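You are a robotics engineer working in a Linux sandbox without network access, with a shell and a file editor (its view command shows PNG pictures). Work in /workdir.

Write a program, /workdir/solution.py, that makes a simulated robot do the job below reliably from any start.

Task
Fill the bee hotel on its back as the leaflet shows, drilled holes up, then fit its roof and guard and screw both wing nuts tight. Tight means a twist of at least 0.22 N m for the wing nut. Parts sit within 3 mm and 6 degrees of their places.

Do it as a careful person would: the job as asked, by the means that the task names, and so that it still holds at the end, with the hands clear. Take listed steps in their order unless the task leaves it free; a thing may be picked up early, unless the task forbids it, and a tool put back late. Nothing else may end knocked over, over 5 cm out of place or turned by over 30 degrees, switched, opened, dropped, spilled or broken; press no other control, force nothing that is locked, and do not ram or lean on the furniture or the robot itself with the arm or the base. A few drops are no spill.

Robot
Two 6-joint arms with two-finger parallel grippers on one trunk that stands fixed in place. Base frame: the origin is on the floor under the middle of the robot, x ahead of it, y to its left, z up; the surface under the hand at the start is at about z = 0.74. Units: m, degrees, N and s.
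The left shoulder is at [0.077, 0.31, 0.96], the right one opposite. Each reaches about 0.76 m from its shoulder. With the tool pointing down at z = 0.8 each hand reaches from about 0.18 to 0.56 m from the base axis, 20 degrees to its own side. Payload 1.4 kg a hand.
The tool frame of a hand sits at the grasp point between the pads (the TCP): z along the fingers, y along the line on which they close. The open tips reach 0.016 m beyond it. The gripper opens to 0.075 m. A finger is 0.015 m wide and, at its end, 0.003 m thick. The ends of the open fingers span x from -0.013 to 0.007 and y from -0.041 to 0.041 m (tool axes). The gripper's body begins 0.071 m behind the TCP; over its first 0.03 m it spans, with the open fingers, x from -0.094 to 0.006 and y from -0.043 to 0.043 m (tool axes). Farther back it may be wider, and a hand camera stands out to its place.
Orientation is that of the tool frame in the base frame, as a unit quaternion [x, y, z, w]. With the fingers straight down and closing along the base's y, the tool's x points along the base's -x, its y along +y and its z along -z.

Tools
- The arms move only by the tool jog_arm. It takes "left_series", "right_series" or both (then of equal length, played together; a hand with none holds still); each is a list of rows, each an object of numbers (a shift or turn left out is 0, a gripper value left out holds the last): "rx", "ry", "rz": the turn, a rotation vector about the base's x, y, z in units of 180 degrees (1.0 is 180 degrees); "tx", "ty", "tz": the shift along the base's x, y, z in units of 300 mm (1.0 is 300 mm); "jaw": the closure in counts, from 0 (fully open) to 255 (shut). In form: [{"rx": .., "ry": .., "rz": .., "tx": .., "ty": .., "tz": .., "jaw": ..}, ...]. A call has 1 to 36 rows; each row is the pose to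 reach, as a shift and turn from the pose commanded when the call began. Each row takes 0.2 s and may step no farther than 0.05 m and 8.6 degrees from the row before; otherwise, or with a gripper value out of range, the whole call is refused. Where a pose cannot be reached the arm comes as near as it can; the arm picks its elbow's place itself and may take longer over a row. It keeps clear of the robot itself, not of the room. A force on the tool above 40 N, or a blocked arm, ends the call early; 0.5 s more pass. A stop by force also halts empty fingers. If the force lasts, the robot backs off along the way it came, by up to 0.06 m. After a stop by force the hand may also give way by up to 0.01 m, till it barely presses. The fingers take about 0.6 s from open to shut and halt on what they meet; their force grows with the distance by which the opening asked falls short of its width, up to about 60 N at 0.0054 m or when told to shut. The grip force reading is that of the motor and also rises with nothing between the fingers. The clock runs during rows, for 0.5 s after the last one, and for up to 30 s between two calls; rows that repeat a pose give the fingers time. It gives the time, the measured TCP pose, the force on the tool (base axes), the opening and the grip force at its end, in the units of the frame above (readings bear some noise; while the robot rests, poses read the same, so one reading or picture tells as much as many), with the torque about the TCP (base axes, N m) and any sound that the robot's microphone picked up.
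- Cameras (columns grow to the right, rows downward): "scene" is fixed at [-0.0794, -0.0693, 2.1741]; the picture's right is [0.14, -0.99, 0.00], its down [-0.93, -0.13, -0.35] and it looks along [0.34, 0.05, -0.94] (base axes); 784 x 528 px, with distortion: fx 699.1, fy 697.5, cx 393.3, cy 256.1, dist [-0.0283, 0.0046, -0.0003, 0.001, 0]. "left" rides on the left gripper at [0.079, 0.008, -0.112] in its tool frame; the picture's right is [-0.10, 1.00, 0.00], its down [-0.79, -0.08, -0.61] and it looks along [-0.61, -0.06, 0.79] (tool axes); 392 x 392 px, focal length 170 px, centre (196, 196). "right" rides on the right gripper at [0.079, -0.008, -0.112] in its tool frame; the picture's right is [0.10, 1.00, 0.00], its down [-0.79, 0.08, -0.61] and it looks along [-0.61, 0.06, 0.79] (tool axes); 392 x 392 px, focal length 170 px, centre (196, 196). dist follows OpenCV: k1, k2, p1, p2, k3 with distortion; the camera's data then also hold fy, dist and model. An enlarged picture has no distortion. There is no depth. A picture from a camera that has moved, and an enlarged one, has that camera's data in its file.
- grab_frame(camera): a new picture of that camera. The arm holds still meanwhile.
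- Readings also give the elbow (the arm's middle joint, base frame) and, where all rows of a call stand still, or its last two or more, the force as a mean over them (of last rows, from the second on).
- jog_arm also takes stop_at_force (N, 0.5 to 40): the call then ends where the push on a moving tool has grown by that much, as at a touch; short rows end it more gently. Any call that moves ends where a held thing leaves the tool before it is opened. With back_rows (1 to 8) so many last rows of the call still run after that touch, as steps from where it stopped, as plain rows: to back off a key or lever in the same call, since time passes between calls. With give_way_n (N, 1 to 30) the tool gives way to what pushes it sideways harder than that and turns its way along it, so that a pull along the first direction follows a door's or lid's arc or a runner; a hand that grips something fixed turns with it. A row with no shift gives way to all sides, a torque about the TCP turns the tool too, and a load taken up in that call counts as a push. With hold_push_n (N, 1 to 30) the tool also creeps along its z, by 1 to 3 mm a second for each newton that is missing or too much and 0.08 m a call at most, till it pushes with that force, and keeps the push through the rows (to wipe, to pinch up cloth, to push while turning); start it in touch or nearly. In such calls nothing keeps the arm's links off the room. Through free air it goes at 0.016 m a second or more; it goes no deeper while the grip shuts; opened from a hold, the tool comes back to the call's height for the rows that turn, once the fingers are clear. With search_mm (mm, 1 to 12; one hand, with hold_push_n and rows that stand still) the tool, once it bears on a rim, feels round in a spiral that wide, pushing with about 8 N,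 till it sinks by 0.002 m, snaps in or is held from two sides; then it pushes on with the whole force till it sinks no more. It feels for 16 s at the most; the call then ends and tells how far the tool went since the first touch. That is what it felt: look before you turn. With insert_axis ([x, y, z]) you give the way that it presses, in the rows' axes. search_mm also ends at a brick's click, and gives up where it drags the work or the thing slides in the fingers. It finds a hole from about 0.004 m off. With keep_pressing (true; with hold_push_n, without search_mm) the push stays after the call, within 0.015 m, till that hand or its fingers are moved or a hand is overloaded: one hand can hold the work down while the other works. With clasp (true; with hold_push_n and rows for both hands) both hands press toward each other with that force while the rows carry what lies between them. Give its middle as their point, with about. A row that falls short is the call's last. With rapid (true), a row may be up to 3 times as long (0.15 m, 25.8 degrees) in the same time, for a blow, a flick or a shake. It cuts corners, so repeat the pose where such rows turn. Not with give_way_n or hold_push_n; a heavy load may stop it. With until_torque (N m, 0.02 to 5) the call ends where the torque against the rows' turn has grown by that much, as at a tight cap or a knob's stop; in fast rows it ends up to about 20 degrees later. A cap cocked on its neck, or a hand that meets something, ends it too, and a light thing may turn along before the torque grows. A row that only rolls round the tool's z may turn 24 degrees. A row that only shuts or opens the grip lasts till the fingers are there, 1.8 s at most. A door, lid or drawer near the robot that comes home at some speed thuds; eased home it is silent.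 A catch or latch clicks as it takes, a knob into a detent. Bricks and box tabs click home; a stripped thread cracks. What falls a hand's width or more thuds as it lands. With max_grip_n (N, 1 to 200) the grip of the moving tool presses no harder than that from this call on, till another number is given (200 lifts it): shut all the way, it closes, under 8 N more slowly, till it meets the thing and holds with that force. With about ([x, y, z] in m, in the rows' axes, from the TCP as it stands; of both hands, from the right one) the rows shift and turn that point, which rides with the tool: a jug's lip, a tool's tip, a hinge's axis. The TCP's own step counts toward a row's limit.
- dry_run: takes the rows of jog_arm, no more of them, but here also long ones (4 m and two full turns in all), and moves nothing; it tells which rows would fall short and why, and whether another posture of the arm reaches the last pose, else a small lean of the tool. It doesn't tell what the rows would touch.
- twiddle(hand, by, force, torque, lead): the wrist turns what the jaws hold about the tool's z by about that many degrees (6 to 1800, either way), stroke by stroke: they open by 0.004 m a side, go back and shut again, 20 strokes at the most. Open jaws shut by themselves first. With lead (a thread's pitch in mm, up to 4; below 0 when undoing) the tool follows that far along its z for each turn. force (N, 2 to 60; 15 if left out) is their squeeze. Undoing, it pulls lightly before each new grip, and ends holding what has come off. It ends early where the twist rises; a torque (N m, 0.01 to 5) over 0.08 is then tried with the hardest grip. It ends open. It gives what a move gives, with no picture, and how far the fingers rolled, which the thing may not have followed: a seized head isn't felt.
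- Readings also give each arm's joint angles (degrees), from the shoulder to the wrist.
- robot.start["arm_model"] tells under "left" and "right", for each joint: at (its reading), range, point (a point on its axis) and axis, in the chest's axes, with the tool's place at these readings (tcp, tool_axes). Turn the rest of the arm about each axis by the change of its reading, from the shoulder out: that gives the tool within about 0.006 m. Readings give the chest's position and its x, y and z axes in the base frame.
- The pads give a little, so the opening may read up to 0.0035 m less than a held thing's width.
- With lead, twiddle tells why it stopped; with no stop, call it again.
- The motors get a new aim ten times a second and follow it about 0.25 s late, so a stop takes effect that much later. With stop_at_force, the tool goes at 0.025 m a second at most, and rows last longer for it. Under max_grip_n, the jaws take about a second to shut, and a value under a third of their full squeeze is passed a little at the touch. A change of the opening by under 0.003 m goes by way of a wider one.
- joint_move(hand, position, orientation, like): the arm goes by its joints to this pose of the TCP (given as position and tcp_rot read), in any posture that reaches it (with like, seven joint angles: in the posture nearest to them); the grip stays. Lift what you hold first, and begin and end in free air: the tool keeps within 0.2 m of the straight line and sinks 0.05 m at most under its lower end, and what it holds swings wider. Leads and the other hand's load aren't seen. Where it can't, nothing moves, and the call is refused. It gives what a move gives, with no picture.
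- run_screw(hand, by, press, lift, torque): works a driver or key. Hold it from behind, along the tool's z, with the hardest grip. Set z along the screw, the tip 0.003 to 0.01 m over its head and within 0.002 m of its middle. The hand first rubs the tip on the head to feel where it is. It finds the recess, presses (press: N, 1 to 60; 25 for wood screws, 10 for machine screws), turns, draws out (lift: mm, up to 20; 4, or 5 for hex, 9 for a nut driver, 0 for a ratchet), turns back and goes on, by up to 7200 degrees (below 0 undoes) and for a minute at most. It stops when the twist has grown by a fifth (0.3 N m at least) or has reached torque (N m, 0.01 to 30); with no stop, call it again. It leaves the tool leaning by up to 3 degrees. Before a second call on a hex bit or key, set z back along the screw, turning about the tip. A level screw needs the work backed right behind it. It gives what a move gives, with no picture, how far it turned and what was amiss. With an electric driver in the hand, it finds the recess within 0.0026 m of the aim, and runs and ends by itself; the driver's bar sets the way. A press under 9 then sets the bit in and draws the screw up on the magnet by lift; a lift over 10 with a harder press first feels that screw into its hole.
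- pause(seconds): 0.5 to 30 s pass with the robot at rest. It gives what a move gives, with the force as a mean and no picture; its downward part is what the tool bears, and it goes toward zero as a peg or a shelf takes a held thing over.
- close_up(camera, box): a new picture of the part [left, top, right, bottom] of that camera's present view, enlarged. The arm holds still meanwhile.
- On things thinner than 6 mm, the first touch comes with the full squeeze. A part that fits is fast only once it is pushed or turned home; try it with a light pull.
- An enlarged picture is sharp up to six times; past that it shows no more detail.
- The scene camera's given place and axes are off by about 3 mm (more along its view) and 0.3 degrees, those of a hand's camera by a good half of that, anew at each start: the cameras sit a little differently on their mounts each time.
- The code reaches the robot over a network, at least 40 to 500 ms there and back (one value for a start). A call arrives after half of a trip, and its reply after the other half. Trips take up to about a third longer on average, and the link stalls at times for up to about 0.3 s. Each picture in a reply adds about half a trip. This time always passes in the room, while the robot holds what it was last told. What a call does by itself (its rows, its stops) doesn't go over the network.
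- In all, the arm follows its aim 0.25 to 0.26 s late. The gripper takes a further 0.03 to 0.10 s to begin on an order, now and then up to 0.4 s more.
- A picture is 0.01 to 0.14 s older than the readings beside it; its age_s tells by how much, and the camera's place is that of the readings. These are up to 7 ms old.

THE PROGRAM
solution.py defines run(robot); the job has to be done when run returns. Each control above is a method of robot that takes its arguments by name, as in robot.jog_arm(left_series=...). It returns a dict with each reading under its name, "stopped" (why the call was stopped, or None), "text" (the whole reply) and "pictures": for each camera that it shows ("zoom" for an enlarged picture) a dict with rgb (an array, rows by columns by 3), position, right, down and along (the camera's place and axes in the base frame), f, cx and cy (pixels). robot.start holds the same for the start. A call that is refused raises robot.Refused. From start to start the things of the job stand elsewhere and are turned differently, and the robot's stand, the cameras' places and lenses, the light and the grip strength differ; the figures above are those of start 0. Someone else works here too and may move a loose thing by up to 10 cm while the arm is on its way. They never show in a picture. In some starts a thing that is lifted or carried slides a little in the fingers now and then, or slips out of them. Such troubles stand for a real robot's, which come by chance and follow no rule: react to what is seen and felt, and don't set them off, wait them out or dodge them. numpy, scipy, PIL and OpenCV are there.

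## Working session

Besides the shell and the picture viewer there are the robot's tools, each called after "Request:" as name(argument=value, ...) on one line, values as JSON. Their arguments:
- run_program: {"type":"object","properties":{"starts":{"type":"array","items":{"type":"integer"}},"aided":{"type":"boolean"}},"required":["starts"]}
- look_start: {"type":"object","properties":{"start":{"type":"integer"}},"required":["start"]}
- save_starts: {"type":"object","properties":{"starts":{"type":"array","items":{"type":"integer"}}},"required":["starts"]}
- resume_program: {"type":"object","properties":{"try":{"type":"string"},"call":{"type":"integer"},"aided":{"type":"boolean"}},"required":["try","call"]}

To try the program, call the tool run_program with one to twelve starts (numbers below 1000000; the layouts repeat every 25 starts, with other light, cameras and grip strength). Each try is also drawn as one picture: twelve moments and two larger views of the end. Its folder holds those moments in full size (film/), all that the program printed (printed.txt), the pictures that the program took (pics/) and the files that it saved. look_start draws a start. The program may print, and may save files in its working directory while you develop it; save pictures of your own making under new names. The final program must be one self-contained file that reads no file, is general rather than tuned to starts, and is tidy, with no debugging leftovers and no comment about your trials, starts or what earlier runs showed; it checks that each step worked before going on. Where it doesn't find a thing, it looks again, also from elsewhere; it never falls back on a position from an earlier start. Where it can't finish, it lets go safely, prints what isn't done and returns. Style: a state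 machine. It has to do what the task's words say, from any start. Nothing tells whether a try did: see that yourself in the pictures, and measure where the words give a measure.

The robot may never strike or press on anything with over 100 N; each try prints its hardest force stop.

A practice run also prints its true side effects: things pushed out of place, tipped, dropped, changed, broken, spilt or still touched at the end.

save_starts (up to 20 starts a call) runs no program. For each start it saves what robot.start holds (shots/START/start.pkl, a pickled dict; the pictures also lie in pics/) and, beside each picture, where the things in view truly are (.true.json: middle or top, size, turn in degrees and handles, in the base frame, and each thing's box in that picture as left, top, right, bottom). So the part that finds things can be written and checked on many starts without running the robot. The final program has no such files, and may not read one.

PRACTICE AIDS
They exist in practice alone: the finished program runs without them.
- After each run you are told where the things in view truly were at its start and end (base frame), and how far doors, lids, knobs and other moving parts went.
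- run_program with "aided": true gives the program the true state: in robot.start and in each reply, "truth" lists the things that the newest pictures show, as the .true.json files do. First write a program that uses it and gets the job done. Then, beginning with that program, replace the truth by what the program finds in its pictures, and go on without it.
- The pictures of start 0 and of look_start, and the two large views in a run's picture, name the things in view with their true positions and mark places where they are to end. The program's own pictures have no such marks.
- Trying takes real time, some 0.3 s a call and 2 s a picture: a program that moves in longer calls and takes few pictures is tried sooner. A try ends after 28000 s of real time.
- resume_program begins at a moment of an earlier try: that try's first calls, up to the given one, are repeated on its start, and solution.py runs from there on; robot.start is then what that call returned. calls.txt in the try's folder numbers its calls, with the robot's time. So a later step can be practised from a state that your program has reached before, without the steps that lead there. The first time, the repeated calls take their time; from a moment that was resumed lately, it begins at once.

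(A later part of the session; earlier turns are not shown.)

```bash
cd /workdir; cat src/planner.py
```

```text
from world import *

HOVER, LOOK_HEIGHT = 0.04, 0.011
SPARE_GAPS, RELEASE_GAP = (0.022, 0.011), 0.009
REGRIP_COST, MISFIT_COST = 9.0, 2.0
SMALL = 0.035
MEETING, PASSING_GAP, BACKED_OFF = vec(0.37, 0, 0.96), 0.035, pose(p=-0.045 * Z)
COMPARTMENTS = [(a * 0.055, b * 0.045, 0) for a in (-1, 1) for b in (-1, 1)]
FEET = CASE.shape.spheres[CASE.shape.spheres[:, 2] < 0.02] + (0, 0, 0.001, 0)
CASE_RIM = some(CASE.shape.points[CASE.shape.points[:, 2] == RIM], 80)
EAVES = placed(ROOF_PLACE.T, ROOF.shape.spheres[ROOF.shape.spheres[:, 2] < 0.02])


class Goals:
    """Poses at which a thing may be let go, with what each costs and the things that lie in its way."""

    def __init__(self, poses, costs, place=None, blockers=None):
        self.poses, self.costs, self.place = np.array(poses).reshape(-1, 4, 4), np.array(costs, float), place
        self.blockers = blockers or [[]] * len(self.costs)

    def best(self, count, bias):
        chosen = cheapest(self.costs + bias, count)
        return Goals(self.poses[chosen], self.costs[chosen], self.place, [self.blockers[k] for k in chosen])


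class Transfer:
    """One pick and one release. `frame` is the thing's own frame turned by a symmetry, `hand` the tool's pose in it."""

    def __init__(self, arm, thing, grip, frame, hand, gap, release):
        self.arm, self.thing, self.grip, self.frame, self.hand, self.gap = arm, thing, grip, frame, hand, gap
        self.release, self.cost, self.blockers = release, release.cost, list(release.blockers)

    @property
    def T(self):
        return self.thing.T @ self.frame @ self.hand


class Release:
    """Where a held thing is to be let go: in its place, or on the table when that is None."""

    def __init__(self, cost=np.inf, T=None, place=None, gap=None, blockers=()):
        self.cost, self.T, self.place, self.gap, self.blockers = cost, T, place, gap, blockers


def way_out(hands):
    """The direction in which open fingers leave a thing: upward, along their pads."""
    closing = hands[..., :3, 1]
    up = Z - closing * closing[..., 2:]
    return up / np.linalg.norm(up, axis=-1, keepdims=True).clip(1e-6)


def lean_of(hands):
    return np.degrees(np.arccos(np.clip(-hands[..., 2, 2], -1, 1)))


def stretch(q):
    """The cost of a nearly straight elbow, with which the hand is least sure."""
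    return excess(-np.nan_to_num(q[..., 2]), -WELL_BENT, 5)


def strain(arm, hands, lift, easy_lean, most_lean):
    """What each tool pose costs the arm, which also has to reach it lifted; infinite where it can't."""
    cost, lean = np.full(hands.shape[:-2], np.inf), lean_of(hands)
    keep = lean < most_lean
    q = arm.joints(hands[keep])
    margin = np.minimum(joint_margin(q), joint_margin(arm.joints(shifted(hands[keep], lift * Z))))
    effort = excess(-margin, -14, 7) + stretch(q) + (q[:, 5] / 150) ** 2 + (lean[keep] / easy_lean) ** 2
    cost[keep] = np.where(margin > 2.5, effort, np.inf)
    return cost


def blindness(arm, hand):
    """What it costs that the roof, held with the tool at `hand` in its frame, hides the case from the camera."""
    roof = Body(ROOF.shape, shifted(ROOF_PLACE.T, (ROOF_PLACE.entry + LOOK_HEIGHT) * Z))
    hidden = roof.hides((roof.T @ hand @ arm.camera)[:3, 3], CASE_RIM, 0.006)
    return excess(hidden.mean(), 0.45, 0.04)


def cheapest(costs, count):
    order = np.argsort(costs, axis=None)[:count]
    return order[np.isfinite(costs.ravel()[order])]


class Planner:
    """Chooses the arm, the grip and the goal for the next move of a thing."""

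    def __init__(self, world, arms):
        self.world, self.arms, self.failures = world, arms, []
        self.settled = self.covered = None

    def shun(self, hand):
        """Make poses like this one, at which a step has failed, dearer."""
        self.failures.append(hand)

    def shunned(self, hands):
        cost = np.zeros(hands.shape[:-2])
        for failed in self.failures:
            near = np.linalg.norm(hands[..., :3, 3] - failed[:3, 3], axis=-1) < 0.025
            cost += 2.0 * near * ((hands[..., :3, :3] * failed[:3, :3]).sum((-1, -2)) > 2.85)
        return cost

    def vacancy(self, place, *but):
        """What the room costs a part in its place, and the loose things that would first have to go."""
        seat = shifted(self.world.one(CASE).T @ place.T, 0.003 * Z)
        others = [other for other in self.world.without(*but, *self.world.hotel()) if other.kind is not TRUNK]
        cost, blockers = self.world.crowding(seat[None], place.kind.shape.spheres, others, roomy=0.004)
        return cost[0], [other for other in blockers[0] if other.kind not in FIXED]

    def insertions(self, thing, place):
        seat, (cost, blockers) = self.world.one(CASE).T @ place.T, self.vacancy(place, thing)
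        poses = [shifted(seat, height * Z) @ same for height in place.releases for same in place.turns]
        heights = np.array(place.releases)
        costs = np.repeat(cost + 60 * heights + excess(heights, place.catches[-1] - 0.0035, 0.002), len(place.turns))
        return Goals(poses, costs, place, [blockers] * len(poses))

    def rests(self, arm, thing):
        """Ways to set a thing down: upright, or if need be lying with its top toward the arm."""
        kind, poses, costs = thing.kind, [], []
        tilts = (0, -12, 12, -22, 22, -29, 29) if kind is NUT else (0,)
        standing = [(turn(X, tilt), range(0, 360, 15), REGRIP_COST + (tilt / 15) ** 2) for tilt in tilts]
        lying = [(R @ same, None, 2.5 * REGRIP_COST) for R, _, _ in kind.postures[1:] for same in (UPRIGHT, turn(Z, 180))]
        for postures in (standing, lying):
            radius = max((np.linalg.norm(((kind.shape.corners - kind.shape.middle) @ R.T)[:, :2], axis=1).max()
                          for R, _, _ in postures), default=0)
            for spot, spot_cost in self.world.spots(arm, thing, min(radius, SMALL), 6 if radius < SMALL else 40) if postures else ():
                for R, yaws, cost in postures:
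                    facing = heading(ARM_BASE[arm.side] - spot) - heading(R[:, 2])
                    for yaw in yaws or facing + np.arange(-45, 46, 15):
                        poses.append(kind.resting(turn(Z, yaw) @ R, *spot))
                        costs.append(cost + spot_cost)
        goals = Goals(poses, costs)
        if poses and kind.shape.radius > 1.5 * SMALL:
            others = self.world.without(thing)
            room = gaps(shifted(goals.poses, 0.003 * Z), kind.shape.spheres, others + self.world.reserved)
            room[:, :len(others)] += FAR_OFF * np.array([other.kind in GROUND for other in others]) * (room[:, :len(others)] > 0)
            goals.costs += np.where(room.min(1) > 0.006, REGRIP_COST + excess(-room.min(1), -0.02, 0.008), np.inf)
        return goals

    def pick_costs(self, arm, thing):
        """The tool poses for each grip, symmetry and skew, and what each costs before looking at the room."""
        kind = thing.kind
        hands = thing.T @ kind.symmetries[:, None] @ np.array([grip.skewed for grip in kind.grips])[:, None]
        costs = strain(arm, hands, 0.03, 35, 80) + (SKEWS / 9) ** 2 + (SKEWS != 0) + self.shunned(hands)
        return hands, costs + np.array([grip.cost for grip in kind.grips])[:, None, None]

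    def roof_costs(self, poses):
        """For each pose of the case, the strain of bringing the roof there; it is too large to be set down on the way."""
        best = np.full(len(poses), 30.0 * len(self.world.loose(ROOF)))
        for roof in self.world.loose(ROOF):
            for arm in self.arms:
                picks = self.pick_costs(arm, roof)[1].min((1, 2)) + [blindness(arm, grip.T) for grip in ROOF.grips]
                usable = cheapest(picks, 60)
                hands = poses[:, None] @ ROOF_PLACE.T @ np.array([grip.T for grip in ROOF.grips])[usable]
                costs = picks[usable] + strain(arm, hands, ROOF_PLACE.entry + LOOK_HEIGHT + 0.015, 15, 30)
                best = np.minimum(best, costs.min(1, initial=np.inf))
        return best

    def overhang(self, poses, spheres):
        """How far the spheres reach over the table's front edge at each pose."""
        return TABLE_FRONT - carried(inv(self.world.one(BENCH).T) @ poses, spheres[:, :3])[..., 0].min(-1)

    def footing(self, poses, outline):
        """What the room costs the case at each pose, and the small things that would first have to go.

        The outline has to keep clear of the large things."""
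        others = self.world.without(*self.world.hotel())
        large = [other for other in others if other.kind in (*GROUND, LEAFLET, ROOF, GUARD)]
        small = [other for other in others if other not in large and other.kind not in FIXED]
        costs, blockers = [], []
        for part in np.array_split(poses, len(poses) // 100 + 1) if len(poses) else ():
            firm, soft = gaps(part, outline, large).min(1), gaps(part, FEET, small, 0.05)
            costs += list(np.where(firm > 0.004, excess(-firm, -0.02, 0.009), np.inf)
                          + np.where(soft < 0.015, 6.0, excess(-soft, -0.05, 0.025)).sum(1))
            blockers += [[small[k] for k in np.flatnonzero(row)] for row in soft < 0.015]
        return np.array(costs), blockers

    def site_goals(self, poses):
        """How well the case would stand at the poses for the rest of the job."""
        def farthest(side, points):
            return np.linalg.norm(carried(poses, points)[..., :2] - ARM_BASE[side][:2], axis=-1).max(-1)

        cost = excess(farthest("left", COMPARTMENTS), 0.46, 0.04) + excess(farthest("right", COMPARTMENTS), 0.48, 0.06)
        cost += excess(farthest("right", [(0, 0.125, 0)]), 0.47, 0.04)
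        for stud in (vec(STUD_X, 0, 0), vec(-STUD_X, 0, 0)):
            cost += excess(np.minimum(*(farthest(side, [stud]) for side in ARM_BASE)), 0.43, 0.015)
        cost += excess(self.overhang(poses, FEET), -0.025, 0.012) + excess(self.overhang(poses, EAVES), -0.005, 0.02)
        room, blockers = self.footing(poses, np.vstack([FEET, EAVES]))
        roof = np.concatenate([self.roof_costs(part) for part in np.array_split(poses, len(poses) // 100 + 1)])
        return Goals(poses, cost + room + roof, None, blockers)

    def sites(self):
        """The best poses for the case in the lane between the tray and the parts board."""
        case, bench = self.world.one(CASE), self.world.one(BENCH)
        lane = [(x, y, 0) for x in np.arange(-0.11, 0.03, 0.015) for y in np.arange(-0.345, -0.23, 0.015)]
        turns = np.array([turn(Z, heading(bench.T[:, 0]) + yaw) for yaw in range(0, 360, 30)])
        poses = np.array([pose(R, (*point[:2], TABLE)) for R in turns for point in apply(bench.T, lane)])
        return self.site_goals(poses).best(60, 1 - poses[:, :3, 0] @ case.T[:3, 0])

    def refuges(self):
        """Free poses near the case that keep it off the balls in `covered`, where something has to be got at."""
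        case, steps = self.world.one(CASE), np.arange(-0.16, 0.161, 0.016)
        poses = np.array([pose(turn(Z, heading(case.T[:, 0]) + yaw), (*(case.T[:2, 3] + (x, y)), TABLE))
                          for x in steps for y in steps for yaw in (0, -30, 30, -60, 60)])
        beyond = np.abs((self.covered[:, :3] - poses[:, None, :3, 3]) @ poses[:, :3, :3]) - CASE.shape.half
        poses = poses[(beyond.max(2) > self.covered[:, 3]).all(1) & (self.overhang(poses, FEET) < -0.01)]
        room, blockers = self.footing(poses, FEET)
        return Goals(poses, room, None, blockers).best(60, 30 * np.linalg.norm(poses[:, :3, 3] - case.T[:3, 3], axis=1))

    def better_sites(self):
        """The sites to which the case should be moved; None if it may stay, which holds until it is found elsewhere.

        A tilted case has something under its raised side."""
        case = self.world.one(CASE)
        if case.tilted:
            sole = placed(case.T, FEET * (1, 1, 0, 0))
            self.covered = sole[sole[:, 2] > TABLE + 0.6 * (sole[:, 2].max() - TABLE)] + (0, 0, 0, 0.01)
        if self.covered is not None:
            return self.refuges()
        if self.settled is None or norm(difference(case.T, self.settled) * np.repeat([1, 0.1], 3)) > 0.02:
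            sites, bother = self.sites(), 4 if self.world.hotel() == [case] else 15
            if sites.costs.min(initial=np.inf) + bother < self.site_goals(case.T[None]).costs[0]:
                return sites
            self.settled = case.T
        return None

    def goal_strain(self, arm, goals, hand):
        """The cost of each goal for a thing held with the tool at `hand` in its frame, before looking at the room."""
        hands = goals.poses @ hand
        costs = goals.costs + self.shunned(hands)
        if arm.load is not None:
            costs += (3 - (hands[:, :3, :3] * arm.T[:3, :3]).sum((1, 2))) / 8
            costs += 0 if goals.place is None else MISFIT_COST * arm.load.misfits
        if goals.place is None:
            return costs + strain(arm, hands, HOVER, 35, 70)
        if goals.place is ROOF_PLACE:
            costs += blindness(arm, hand)
        return costs + strain(arm, hands, goals.place.entry + LOOK_HEIGHT, 15, 33)

    def release(self, arm, thing, hand, width, options):
        """The best of the goals for a thing held with the tool at `hand` in its frame."""
        best = Release()
        others = self.world.without(*self.world.hotel()) if thing.kind is CASE else self.world.without(thing)
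        for goals in options:
            costs = self.goal_strain(arm, goals, hand)
            chosen = cheapest(costs, 100)
            if len(chosen) and costs[chosen[0]] < best.cost:
                gap = min(width + (RELEASE_GAP if goals.place else SPARE_GAPS[0]), FULL_GAP)
                crowding, blockers = self.world.crowding(goals.poses[chosen] @ hand, arm.spheres(gap), others,
                                                         roomy=0.005 if goals.place else ROOMY)
                if arm.load is not None:
                    crowding[[bool(goals.blockers[k] + row) for k, row in zip(chosen, blockers)]] = np.inf
                k = np.argmin(costs[chosen] + crowding)
                if costs[chosen[k]] + crowding[k] < best.cost:
                    best = Release(costs[chosen[k]] + crowding[k], goals.poses[chosen[k]], goals.place, gap,
                                   goals.blockers[chosen[k]] + blockers[k])
        return best

    def transfer(self, arm, thing, options, limit):
        """The cheapest pick and release by this arm, if there is one under the limit."""
        kind, best = thing.kind, None
        hands, picks = self.pick_costs(arm, thing)
        bounds = picks.min((1, 2))
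        for k in np.flatnonzero(bounds < limit):
            bounds[k] += min(self.goal_strain(arm, goals, kind.grips[k].T).min(initial=np.inf) for goals in options)
        for k in np.argsort(bounds):
            if bounds[k] >= limit:
                break
            grip, chosen = kind.grips[k], cheapest(picks[k], 60)
            release = self.release(arm, thing, grip.T, grip.width, options)
            for gap in sorted({min(grip.width + spare, FULL_GAP) for spare in SPARE_GAPS}, reverse=True):
                if release.cost + picks[k].min() >= limit:
                    break
                crowding, blockers = self.world.crowding(hands[k].reshape(-1, 4, 4)[chosen], arm.spheres(gap), self.world.without(), thing)
                costs = picks[k].ravel()[chosen] + crowding + release.cost
                j = np.argmin(costs)
                if costs[j] < limit:
                    same, skew = divmod(chosen[j], len(SKEWS))
                    best = Transfer(arm, thing, grip, kind.symmetries[same], grip.skewed[skew], gap, release)
                    best.cost = limit = costs[j]
                    best.blockers += blockers[j]
        return best

    def meeting(self, giver, taker):
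        """How one arm passes its load to the other: the load's pose in the air, the new grip and that hand's pose on it."""
        def effort(arm, hands):
            return strain(arm, hands, 0.03, 50, 85) + excess(-MIRROR[arm.side] * hands[..., 1, 2], -0.5, 0.2)

        kind, hold = giver.load.thing.kind, inv(giver.load.T)
        grips = [(grip, same @ grip.T) for grip in kind.grips if grip.width < giver.load.width for same in kind.symmetries]
        hands = np.array([hand for _, hand in grips])
        poses = np.array([pose(turn(Z, yaw) @ turn(X, tilt) @ turn(Y, pitch), MEETING) for yaw in range(0, 360, 15)
                          for tilt in (-60, -45, -30, 30, 45, 60) for pitch in (-25, 0, 25)])
        room = gaps(hands, taker.spheres(PASSING_GAP), [Body(WRIST.shape, hold), Body(giver.body.shape, hold)], 0.04).min(1)
        costs = effort(giver, poses @ hold)[:, None] + effort(taker, poses[:, None] @ hands) + excess(-room, -0.04, 0.01)
        costs += self.shunned(poses[:, None] @ hands) + [grip.cost for grip, _ in grips]
        for k in cheapest(costs, 40):
            T, (grip, hand) = poses[k // len(grips)], grips[k % len(grips)]
            start = taker.joints(T @ hand @ BACKED_OFF)
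            if self.world.route(taker, start, PASSING_GAP, [Thing(WRIST, T @ hold), Thing(kind, T)]) is not None:
                self.shun(T @ hand)
                return T, grip, hand
        raise Setback(f"the {kind.name} can't be passed to the other hand")

    def options(self, arm, thing, place, sites):
        """The goals for a thing: its place, if that is due, and spots on the table; for the case, its sites."""
        if thing.kind is CASE:
            return [sites]
        return ([self.insertions(thing, place)] if place else []) + [self.rests(arm, thing)]

    def best(self, things, place=None, sites=None):
        """The cheapest transfer of any of the things, by either arm."""
        best = None
        pairs = [(norm((thing.middle - ARM_BASE[arm.side])[:2]), thing, arm) for thing in things for arm in self.arms]
        pairs = sorted((entry for entry in pairs if entry[0] < 0.79), key=lambda entry: abs(entry[0] - 0.35))
        for direct in (True, False) if place else (False,):
            for _, thing, arm in pairs:
                limit = best.cost if best else 200.0
                if direct or limit > REGRIP_COST + 2:
                    options = [self.insertions(thing, place)] if direct else self.options(arm, thing, None, sites)
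                    best = self.transfer(arm, thing, options, limit) or best
        return best
```

```bash
cd /workdir; cat src/handle.py src/job.py
```

```text
from scout import *

SHAKE_ROOM, GRAZE, STEP, PAST, PRESS = 0.012, 0.0025, 0.022, 0.004, 0.007
SEARCH_BEARING, SEARCHES = 1.3, ((0.005, 1, 11), (0.007, 8, 1), (0.0075, 1, 11), (0.01, 1, -11))
NESTLE_WAY = ((-5, -1, 3), (-5, -3, 0), (11, -7, -1), (9, -6, -11))
LIGHT_GRIP, LOG_GAP, DIAGONAL = 5, 0.061, 37
NUT_GRIP, NUT_GAP, NUT_HOVER = 0.019, 0.046, 0.038
PITCH, THREAD, ON_STUD = 0.001, 0.006, 0.012
SEAT_TWIST, FINAL_TWIST, TIGHT = 0.15, 0.7, 0.42


class Handler:
    """The moves by which things are picked up, fitted, set down and screwed."""

    def __init__(self, crew, scout):
        self.crew, self.world, self.scout = crew, crew.world, scout

    def hover(self, arm, T, thing, gap):
        """A pose above the grip at T from which the open fingers can slide onto the thing."""
        spheres = arm.spheres(gap)
        lift = thing.top + SHAKE_ROOM - lowest(T, spheres[spheres[:, 2] > 0])
        ways = [(share, (1 - share) * way_out(T) - share * T[:3, 2]) for share in (0, 0.4, 0.8)]
        options = [(share + 60 * abs(more), shifted(T, way / way[2] * (lift + more)))
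                   for share, way in ways for more in (0, 0.01, 0.02, -0.008)]
        poses = np.array([hand for _, hand in options])
        costs = self.world.crowding(poses, spheres, self.world.without(), thing)[0] + [cost for cost, _ in options]
        costs += np.where(joint_margin(arm.joints(poses)) > 1.5, 0.3 * stretch(arm.joints(poses)), np.inf)
        if not np.isfinite(costs).any():
            raise Setback(f"the {thing.kind.name} can't be approached")
        return poses[np.argmin(costs)]

    def approach(self, transfer):
        """Bring the open fingers around the thing; False if it is no longer there."""
        arm, thing = transfer.arm, transfer.thing
        for _ in range(3):
            planned = transfer.T
            above = self.hover(arm, planned, thing, transfer.gap)
            if norm(difference(above, arm.T)) > 0.05 or arm is not self.crew.active or abs(arm.gap - transfer.gap) > 0.002:
                self.crew.go(arm, arm.joints(above), gap=transfer.gap)
            arm.settle(above, 0.003)
            if not self.scout.glance(arm, thing):
                return False
            if norm((transfer.T - planned)[:3, 3]) < 0.004:
                break
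        grazing = lowest(transfer.T, arm.spheres()) < thing.bottom + GRAZE
        arm.glide(transfer.T @ inv(planned) @ above, shifted(transfer.T, -GRAZE * grazing * Z), 0.045)
        return True

    def grasp(self, transfer):
        """Shut the fingers and lift the thing clear of its pegs. A skewed pinch is light until the thing is free to turn."""
        arm, thing, grip = transfer.arm, transfer.thing, transfer.grip
        skewed = not np.allclose(transfer.hand, grip.T)
        arm.shut(LIGHT_GRIP + 6 * thing.kind.weight if skewed else thing.kind.squeeze)
        if not -0.0045 < arm.gap - grip.width < (0.016 if skewed else 0.003):
            raise Setback(f"the fingers missed the {thing.kind.name}")
        miss = difference(inv(arm.T) @ thing.T @ transfer.frame, inv(transfer.hand))
        spin = turn(Y, math.degrees(miss[4]))
        point = apply(inv(arm.T) @ thing.T @ transfer.frame, transfer.hand[:3, 3]) * (1, 0, 1)
        self.world.take(thing)
        arm.take(Load(thing, pose(spin, point) @ inv(grip.T), grip.width))
        arm.glide(arm.T, shifted(arm.T, 0.028 * Z), 0.03 if skewed else 0.05, rest=False)
        if skewed:
            arm.shut(thing.kind.squeeze)

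    def let_go(self, arm, gap, lift, seat=None):
        """Hand the weight over, open without springing aside, and draw the fingers off."""
        thing, arm.load.weight = arm.load.thing, 0.0
        arm.push(0)
        if seat is None:
            self.world.put(thing, arm.held()[0].T)
        else:
            self.world.fit(thing, seat)
        self.withdraw(arm, gap, lift)

    @staticmethod
    def withdraw(arm, gap, lift=NUT_HOVER):
        arm.open(gap)
        arm.glide(arm.T, shifted(arm.T, lift * way_out(arm.T)), 0.05, rest=False)

    @staticmethod
    def nestle(arm, T, side):
        """Tip the roof so that one corner of its tongue leads, and slide that corner into its groove."""
        roof = T @ arm.load.T
        tipped = turned(T, turn(roof[:3, 1], 4 * side), apply(roof, TONGUE_FOOT * Z))
        back, down, home, deep = (shifted(tipped, roof[:3, :3] @ vec(side * x, y, z) / 1000) for x, y, z in NESTLE_WAY)
        arm.glide(T, back, 0.015, rest=False)
        legs = ((back, down, 3), (down, home, 16), (home, deep, 8))
        arm.play(arm.led([back] + [between(A, B, (k + 1) / rows) for A, B, rows in legs for k in range(rows)], 1.0))

    def lower(self, arm, place, line, top, goal):
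        """Lower the load along a line of tool poses, feeling for the way in where it catches; False if it stays stuck."""
        def height():
            return goal + (arm.T - line(goal))[2, 3]

        level, searches, stuck = top, 0, top
        bottom = goal - PAST * (len(place.releases) == 1)
        while level > goal + 0.0005:
            mark = max([bottom, level - STEP] + [catch - PRESS for catch in place.catches if catch - PRESS < level - 0.001])
            arm.glide(line(min(level, height())), line(mark), 0.025, rest=False)
            if any(mark < catch and 0.002 < catch - height() < 0.0065 for catch in place.catches):
                arm.glide(line(mark), line(mark - PAST), 0.025, rest=False)
                mark -= PAST
            caught = any(mark < catch and -0.003 < catch - height() < 0.005 for catch in place.catches)
            searches *= height() > stuck - 0.0045
            if not caught and height() < max(mark + PRESS, goal + 0.003):
                level = mark
            elif searches and height() < min(goal + 0.012, place.catches[-1] - 0.005):
                break
            elif searches < len(SEARCHES):
                level = stuck = height()
                if place.kind is ROOF and level < place.catches[-1] + 0.003 and searches < 2:
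                    self.nestle(arm, line(level), (1, -1)[searches])
                else:
                    arm.wiggle(line(level), SEARCH_BEARING, *SEARCHES[searches])
                searches += 1
            else:
                arm.push(0)
                arm.glide(arm.T, line(top), 0.03, rest=False)
                return False
        return True

    def insert(self, arm, release):
        """Steer the load over its place by sight and lower it; False if it or the case has moved and a new plan is due."""
        place, load, case = release.place, arm.load, self.world.one(CASE)
        top = place.entry + LOOK_HEIGHT
        goal = apply(inv(case.T) @ release.T, load.thing.shape.middle)[2] - apply(place.T, load.thing.shape.middle)[2]
        seat = shifted(inv(case.T) @ release.T, -goal * Z)

        def line(height):
            return case.T @ shifted(seat, height * Z) @ inv(load.T)

        planned = line(top)
        high = max(height for height in top + vec(0, 0.01, 0.02) if height == top or joint_margin(arm.joints(line(height))) > 2)
        self.crew.go(arm, arm.joints(line(high)), STILL)
        foot = load.thing.shape.corners[load.thing.shape.corners[:, 2] < 0.005]
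        for attempt in range(3):
            if not self.scout.see_hotel(arm):
                load.misfits += 2
                self.scout.search_hotel(arm)
                return False
            if not attempt or self.scout.see_load(arm):
                self.scout.see_load(arm, self.scout.side_views(arm))
            change = difference(line(top), planned)
            if norm(change[:3]) > 0.015 or norm(change[3:]) > 0.07:
                return False
            error = np.linalg.norm((apply(arm.T @ load.T, foot) - apply(case.T @ seat, foot))[:, :2], axis=1).max()
            if attempt and error < 0.8 * place.play or attempt == 2:
                break
            arm.settle(line(top), 0.01, 1)
        if not self.lower(arm, place, line, top, goal):
            load.misfits += 1
            raise Setback(f"the {place.kind.name} did not go in")
        self.let_go(arm, release.gap, min(0.045, top - goal + 0.02), seat)
        return True

    def set_down(self, arm, release):
        """Set the load down on the table; False if it has moved in the fingers and a new plan is due."""
        load, planned = arm.load, release.T @ inv(arm.load.T)
        self.crew.go(arm, arm.joints(shifted(planned, (HOVER - 0.005) * Z)))
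        arm.settle(shifted(planned, (HOVER - 0.01) * Z), 0.004)
        self.scout.see_load(arm)
        goal = release.T @ inv(load.T)
        if norm(difference(goal, planned)[3:]) > 0.12 or joint_margin(arm.joints(goal)) < 1:
            return False
        arm.glide(shifted(goal, (HOVER - 0.01) * Z), shifted(goal, -PAST * Z), 0.025)
        self.let_go(arm, release.gap, HOVER - 0.005)
        self.world.move(load.thing, shifted(release.T, (load.thing.T - release.T)[:3, 3] * (1, 1, 0)))
        return True

    def hand_over(self, T, grip, hand):
        """Hold the load in the air at T, and have the other arm take it with the tool at `hand` in its frame."""
        crew, giver, taker = self.crew, self.crew.active, self.crew.idle()
        thing = giver.load.thing
        crew.go(giver, giver.joints(T @ inv(giver.load.T)), STILL)
        goal = giver.held()[0].T @ hand
        taker.open(PASSING_GAP)
        crew.summon(taker.joints(goal @ BACKED_OFF))
        taker.settle(goal @ BACKED_OFF, 0.003)
        taker.glide(goal @ BACKED_OFF, goal, 0.03)
        taker.shut(thing.kind.squeeze)
        taken = abs(taker.gap - grip.width) < 0.003
        if taken:
            taker.take(Load(thing, inv(hand), grip.width))
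            crew.active, crew.helper = taker, giver
        crew.helper.open(FULL_GAP)
        crew.helper.glide(crew.helper.T, crew.helper.T @ BACKED_OFF, 0.04, rest=False)
        crew.dismiss()
        if not taken:
            raise Setback(f"the other hand missed the {thing.kind.name}")

    def centre(self, log, offset):
        """Pinch the log across the diagonal of its compartment along which it lies off; that draws it to the middle."""
        case, top = self.world.one(CASE), log.seat[:3, 3] + (LENGTH + 0.004) * Z
        way = 90 + math.copysign(DIAGONAL, offset[0] * offset[1])
        grips = np.array([pose(tool_axes(way + back, slant), top) for back in (0, 180) for slant in (-10, 0, 10)])
        costs = np.array([strain(arm, case.T @ grips, HOVER, 15, 33) for arm in self.crew.arms])
        which, k = np.unravel_index(np.argmin(costs), costs.shape)
        arm, grip, above = self.crew.arms[which], grips[k], shifted(grips[k], 0.03 * Z)
        self.crew.go(arm, arm.joints(case.T @ above), gap=LOG_GAP)
        for _ in range(2):
            arm.settle(case.T @ above, 0.002)
            if not self.scout.see_hotel(arm):
                raise Setback("the case has been moved")
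        arm.glide(case.T @ above, case.T @ grip, 0.015, rest=False)
        arm.shut(LIGHT_GRIP)
        arm.push(0)
        self.withdraw(arm, 0.055)

    def tighten(self, arm):
        """Press the hotel down and twist with the wrist; True once the nut holds against it, False if it turns on."""
        clockwise = MIRROR[arm.side]
        arm.shut(60)
        arm.push(8)
        for count in range(25):
            arm.push(15, FINAL_TWIST)
            twist = clockwise * (arm.aim - arm.sag - arm.q)[5] * STIFFNESS[5]
            if twist > TIGHT or clockwise * arm.q[5] > 100 or count > 5 and twist < SEAT_TWIST:
                break
        arm.push(8)
        arm.push(0)
        return twist > TIGHT

    def screw(self, nut):
        """Run a nut down its stud by half turns, then tighten it; False if it isn't on the stud."""
        arm = min(self.crew.arms, key=lambda arm: norm((nut.middle - ARM_BASE[arm.side])[:2]))

        def hand(roll, height):
            return pose(tool_axes(heading(nut.middle - ARM_BASE[arm.side]), 0, -roll), nut.T[:3, 3] + (NUT_GRIP + height) * Z)

        def rolled(start, end, height, step):
            return arm.led([hand(roll, height) for roll in np.linspace(start, end, math.ceil(abs(end - start) / step) + 1)])

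        self.crew.go(arm, arm.joints(hand(0, NUT_HOVER)), STILL // 2, NUT_GAP)
        seen = self.scout.check_seat(arm, nut, ON_STUD)
        if seen is None:
            return False
        height = float(np.clip((seen.T - nut.T)[2, 3], 0, ON_STUD))
        roll = wrap(heading(nut.middle - ARM_BASE[arm.side]) - heading(seen.T[:, 0]) + 12, 180) - 12
        if norm(difference(hand(0, NUT_HOVER), arm.T)) > 0.05:
            self.crew.go(arm, arm.joints(hand(roll, NUT_HOVER)))
        arm.settle(hand(roll, NUT_HOVER), 0.002)
        if not self.scout.see_hotel(arm):
            raise Setback("the case has been moved")
        arm.glide(hand(roll, NUT_HOVER), hand(roll, height), 0.04)
        height = min(height, THREAD)
        for _ in range(22):
            arm.shut(NUT.squeeze)
            if abs(arm.gap - 0.0135) > 0.003:
                self.withdraw(arm, NUT_GAP)
                return False
            end = 90
            if not arm.play(rolled(roll, end, height - 0.003, 7.5), until_torque=SEAT_TWIST):
                if self.tighten(arm):
                    self.withdraw(arm, 0.03)
                    return True
                end = wrap(heading(nut.middle - ARM_BASE[arm.side]) - heading(-arm.T[:, 0]))
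            height, roll = max(height - PITCH * (end - roll) / 360, 0), end - 180 if end > 75 else end
            arm.open(NUT_GAP)
            if roll != end:
                arm.play(rolled(end, roll, height + 0.001, 20), rapid=True)
                arm.play([arm.aim] * 2)
        raise Setback("the wing nut does not get tight")
from handle import *
import enum

MOST_SETBACKS, MOST_SURVEYS, MOST_MOVES = 12, 4, 16
CENTRED = 0.0028


class State(enum.Enum):
    START = enum.auto()
    CALIBRATE = enum.auto()
    SURVEY = enum.auto()
    CHOOSE = enum.auto()
    INSPECT = enum.auto()
    PICK = enum.auto()
    CARRY = enum.auto()
    HAND_OVER = enum.auto()
    VERIFY = enum.auto()
    SCREW = enum.auto()
    SEARCH = enum.auto()
    RECOVER = enum.auto()
    FINISH = enum.auto()
    END = enum.auto()


class Job:
    """The state machine. Each state is a method of its name that does one step and gives the next state."""

    def __init__(self, robot):
        self.robot, self.world = robot, World()
        self.crew = Crew(robot, self.world)
        self.scout = Scout(self.crew)
        self.handler = Handler(self.crew, self.scout)
        self.planner = Planner(self.world, self.crew.arms)
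        self.places, self.tries = list(PLACES), collections.Counter()
        self.state, self.resume = State.START, None
        self.thing = self.transfer = self.release = self.sites = self.lost = None

    def run(self):
        while self.state is not State.END:
            try:
                self.state = getattr(self, self.state.name.lower())()
            except (Setback, self.robot.Refused) as trouble:
                self.state = self.setback(trouble)

    def spent(self, what, most):
        """Count one more try of this sort for the part that is due; True once there were too many."""
        self.tries[what] += 1
        return self.tries[what] > most

    def setback(self, trouble):
        print(f"{self.state.name.lower()}: {trouble}")
        if self.state is State.FINISH:
            return State.END
        if self.state is not State.RECOVER:
            self.resume = self.state
        arm = self.crew.active
        if isinstance(trouble, Slip):
            body, arm.load, place = arm.held()[0], None, self.places[0]
            if self.thing.kind is place.kind and norm(self.world.offset(body, place)[:2]) < 0.01:
                self.world.fit(self.thing, place.T)
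            else:
                self.lose(body)
        elif self.state is State.PICK:
            self.planner.shun(self.transfer.T)
        elif self.state is State.CARRY and self.release is not None:
            self.planner.shun(self.release.T @ inv(arm.load.T) if arm.load else arm.T)
        return State.FINISH if self.spent("setbacks", MOST_SETBACKS) else State.RECOVER

    def lose(self, body):
        """The thing in work is not where it was taken to be; `body` is where it was last."""
        self.lost = Body(body.shape, shifted(body.T, (TABLE + 0.02 - body.middle[2]) * Z))
        if self.thing.kind is CASE:
            self.world.put(self.thing, levelled(body.T, TABLE))
        else:
            self.world.forget(self.thing)
        return State.SEARCH

    def wanted(self):
        return collections.Counter(place.kind for place in self.places)

    def fitted(self):
        """The state that follows when the part that is due is in its place."""
        return State.SCREW if self.thing.kind is NUT else State.VERIFY

    def advance(self):
        self.thing = None
        self.places.pop(0)
        self.tries.clear()
        return State.CHOOSE if self.places else State.FINISH

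    def start(self):
        for arm in self.crew.arms:
            try:
                arm.jump(arm.station(*PARK))
            except self.robot.Refused:
                self.crew.go(arm, arm.station(*PARK))
        return State.CALIBRATE

    def calibrate(self):
        self.scout.calibrate()
        return State.SURVEY

    def survey(self):
        if self.spent("surveys", MOST_SURVEYS):
            return State.FINISH
        self.planner.covered = None
        self.scout.survey(self.wanted())
        return State.CHOOSE

    def search(self):
        if self.thing.kind is CASE:
            self.scout.search_hotel(self.crew.nearest(self.lost.middle))
        else:
            self.scout.search(self.lost, self.wanted())
        self.lost = None
        return State.SURVEY if self.world.missing(self.wanted())[self.thing.kind] else State.CHOOSE

    def plan(self, things):
        """The next transfer toward the part that is due: of the case, of that part, or of something in the way."""
        case, self.sites = self.world.one(CASE), self.planner.better_sites()
        transfer = self.sites and self.planner.best([case], sites=self.sites)
        self.world.reserve(transfer.release.T if transfer else case.T)
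        if transfer is None:
            self.sites, place = None, self.places[0]
            things = things or self.planner.vacancy(place)[1][:1] or self.world.loose(place.kind)
            transfer = self.planner.best(things, place if all(thing.kind is place.kind for thing in things) else None)
        for _ in range(3):
            if transfer is not None and transfer.blockers:
                transfer = self.planner.best(transfer.blockers[:1])
        return transfer if transfer is not None and not transfer.blockers else None

    def choose(self):
        if self.spent("moves", MOST_MOVES):
            return State.FINISH
        world, place = self.world, self.places[0]
        self.thing = world.occupant(place)
        if self.thing is not None:
            world.fit(self.thing, place.T)
            return self.fitted()
        large = [kind for kind in (ROOF, GUARD) if world.missing(self.wanted())[kind]]
        self.transfer = None if large else self.plan(None)
        if self.transfer is None:
            case = world.one(CASE)
            beside = [(*thing.middle, 0.05) for thing in world.loose(place.kind)
                      if 0.08 < norm(case.local(thing.middle)[:2]) < 0.16]
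            if beside and self.tries["surveys"] and not self.spent("refuges", 1):
                self.planner.covered = np.array(beside)
                return State.CHOOSE
            return State.SURVEY
        self.thing = self.transfer.thing
        return State.INSPECT

    def inspect(self):
        if self.thing.kind is CASE:
            self.scout.search_hotel(self.transfer.arm)
        elif not self.scout.inspect(self.transfer.arm, self.thing):
            return self.lose(self.thing)
        self.transfer = self.plan([self.thing] if self.thing.kind is self.places[0].kind else None)
        return State.PICK if self.transfer is not None and self.transfer.thing is self.thing else State.CHOOSE

    def pick(self):
        if not self.handler.approach(self.transfer):
            self.planner.shun(self.transfer.T)
            return State.CHOOSE
        self.handler.grasp(self.transfer)
        return State.CARRY

    def carry(self):
        arm, self.release = self.crew.active, None
        if self.spent("carries", 2 * MOST_MOVES):
            return State.FINISH
        if self.thing.kind in DIVIDERS and arm.load.width == LENGTH:
            return State.HAND_OVER
        due = self.thing.kind is self.places[0].kind and self.sites is None
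        options = self.planner.options(arm, self.thing, self.places[0] if due else None, self.sites)
        release = self.planner.release(arm, self.thing, inv(arm.load.T), arm.load.width, options)
        if release.T is None:
            raise Setback(f"there is no place for the {self.thing.kind.name}")
        self.release = release
        if release.place is not None:
            return self.fitted() if self.handler.insert(arm, release) else State.CARRY
        if not self.handler.set_down(arm, release):
            return State.CARRY
        return State.SURVEY if self.thing.kind is CASE and self.planner.covered is not None else State.CHOOSE

    def hand_over(self):
        """A divider that was picked up flat is stood up by passing it to the other hand."""
        self.handler.hand_over(*self.planner.meeting(self.crew.active, self.crew.idle()))
        return State.CARRY

    def verify(self):
        """See that the part is right down in its place. A nut has been felt to be tight, which counts for more."""
        part = self.thing
        seen = self.scout.check_seat(self.crew.active, part, SEATED)
        if seen is None:
            return self.advance() if part.kind is NUT else self.lose(part)
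        if seen.middle[2] - part.middle[2] <= SEATED:
            offset = self.world.offset(seen, self.places[0])[:2]
            if part.kind is LOG and norm(offset) > CENTRED and not self.spent("centrings", 3):
                self.handler.centre(part, offset)
                return State.VERIFY
            return self.advance()
        print(f"The {part.kind.name} does not seem right down.")
        if part.kind is NUT:
            return self.advance() if self.spent("tightenings", 1) else State.SCREW
        part.T, part.seat = seen.T, None
        return State.CHOOSE

    def screw(self):
        return State.VERIFY if self.handler.screw(self.thing) else self.lose(self.thing)

    def recover(self):
        """Free the hand and draw it up, then take up the work again."""
        arm = self.crew.active
        if arm is not None:
            if arm.load is None:
                arm.open(min(arm.gap + RELEASE_GAP, FULL_GAP))
            else:
                arm.shut(arm.load.thing.kind.squeeze)
            up = rise(arm, arm.q, arm.outline(), UNSEEN_TOP + 0.02)
            arm.play(arm.timed([arm.command(q) for q in up], 0.25))
            if arm.load is not None:
                return State.CARRY
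        if self.lost is not None:
            return State.SEARCH
        if self.thing is not None and self.thing.seat is not None:
            return self.fitted()
        return self.resume if self.resume in (State.START, State.CALIBRATE, State.SURVEY) else State.CHOOSE

    def finish(self):
        """Report what is left to do, put down what is still in the hand, and clear the table of the arms."""
        left = ", ".join(f"{count} x {kind.name}" for kind, count in self.wanted().items())
        print(f"Not done: {left}." if left else "The bee hotel is filled, and its roof, guard and nuts are on.")
        arm = self.crew.active
        if arm is not None and arm.load is not None:
            thing = arm.load.thing
            options = self.planner.options(arm, thing, None, self.sites)
            release = self.planner.release(arm, thing, inv(arm.load.T), arm.load.width, options)
            if release.T is None or not self.handler.set_down(arm, release):
                arm.glide(arm.T, shifted(arm.T, (TABLE - arm.held()[0].bottom) * Z), 0.03)
                self.handler.let_go(arm, min(arm.gap + RELEASE_GAP, FULL_GAP), HOVER)
        elif arm is not None:
            arm.open(min(arm.gap + RELEASE_GAP, FULL_GAP))
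        self.crew.park()
        return State.END


def run(robot):
    Job(robot).run()
```

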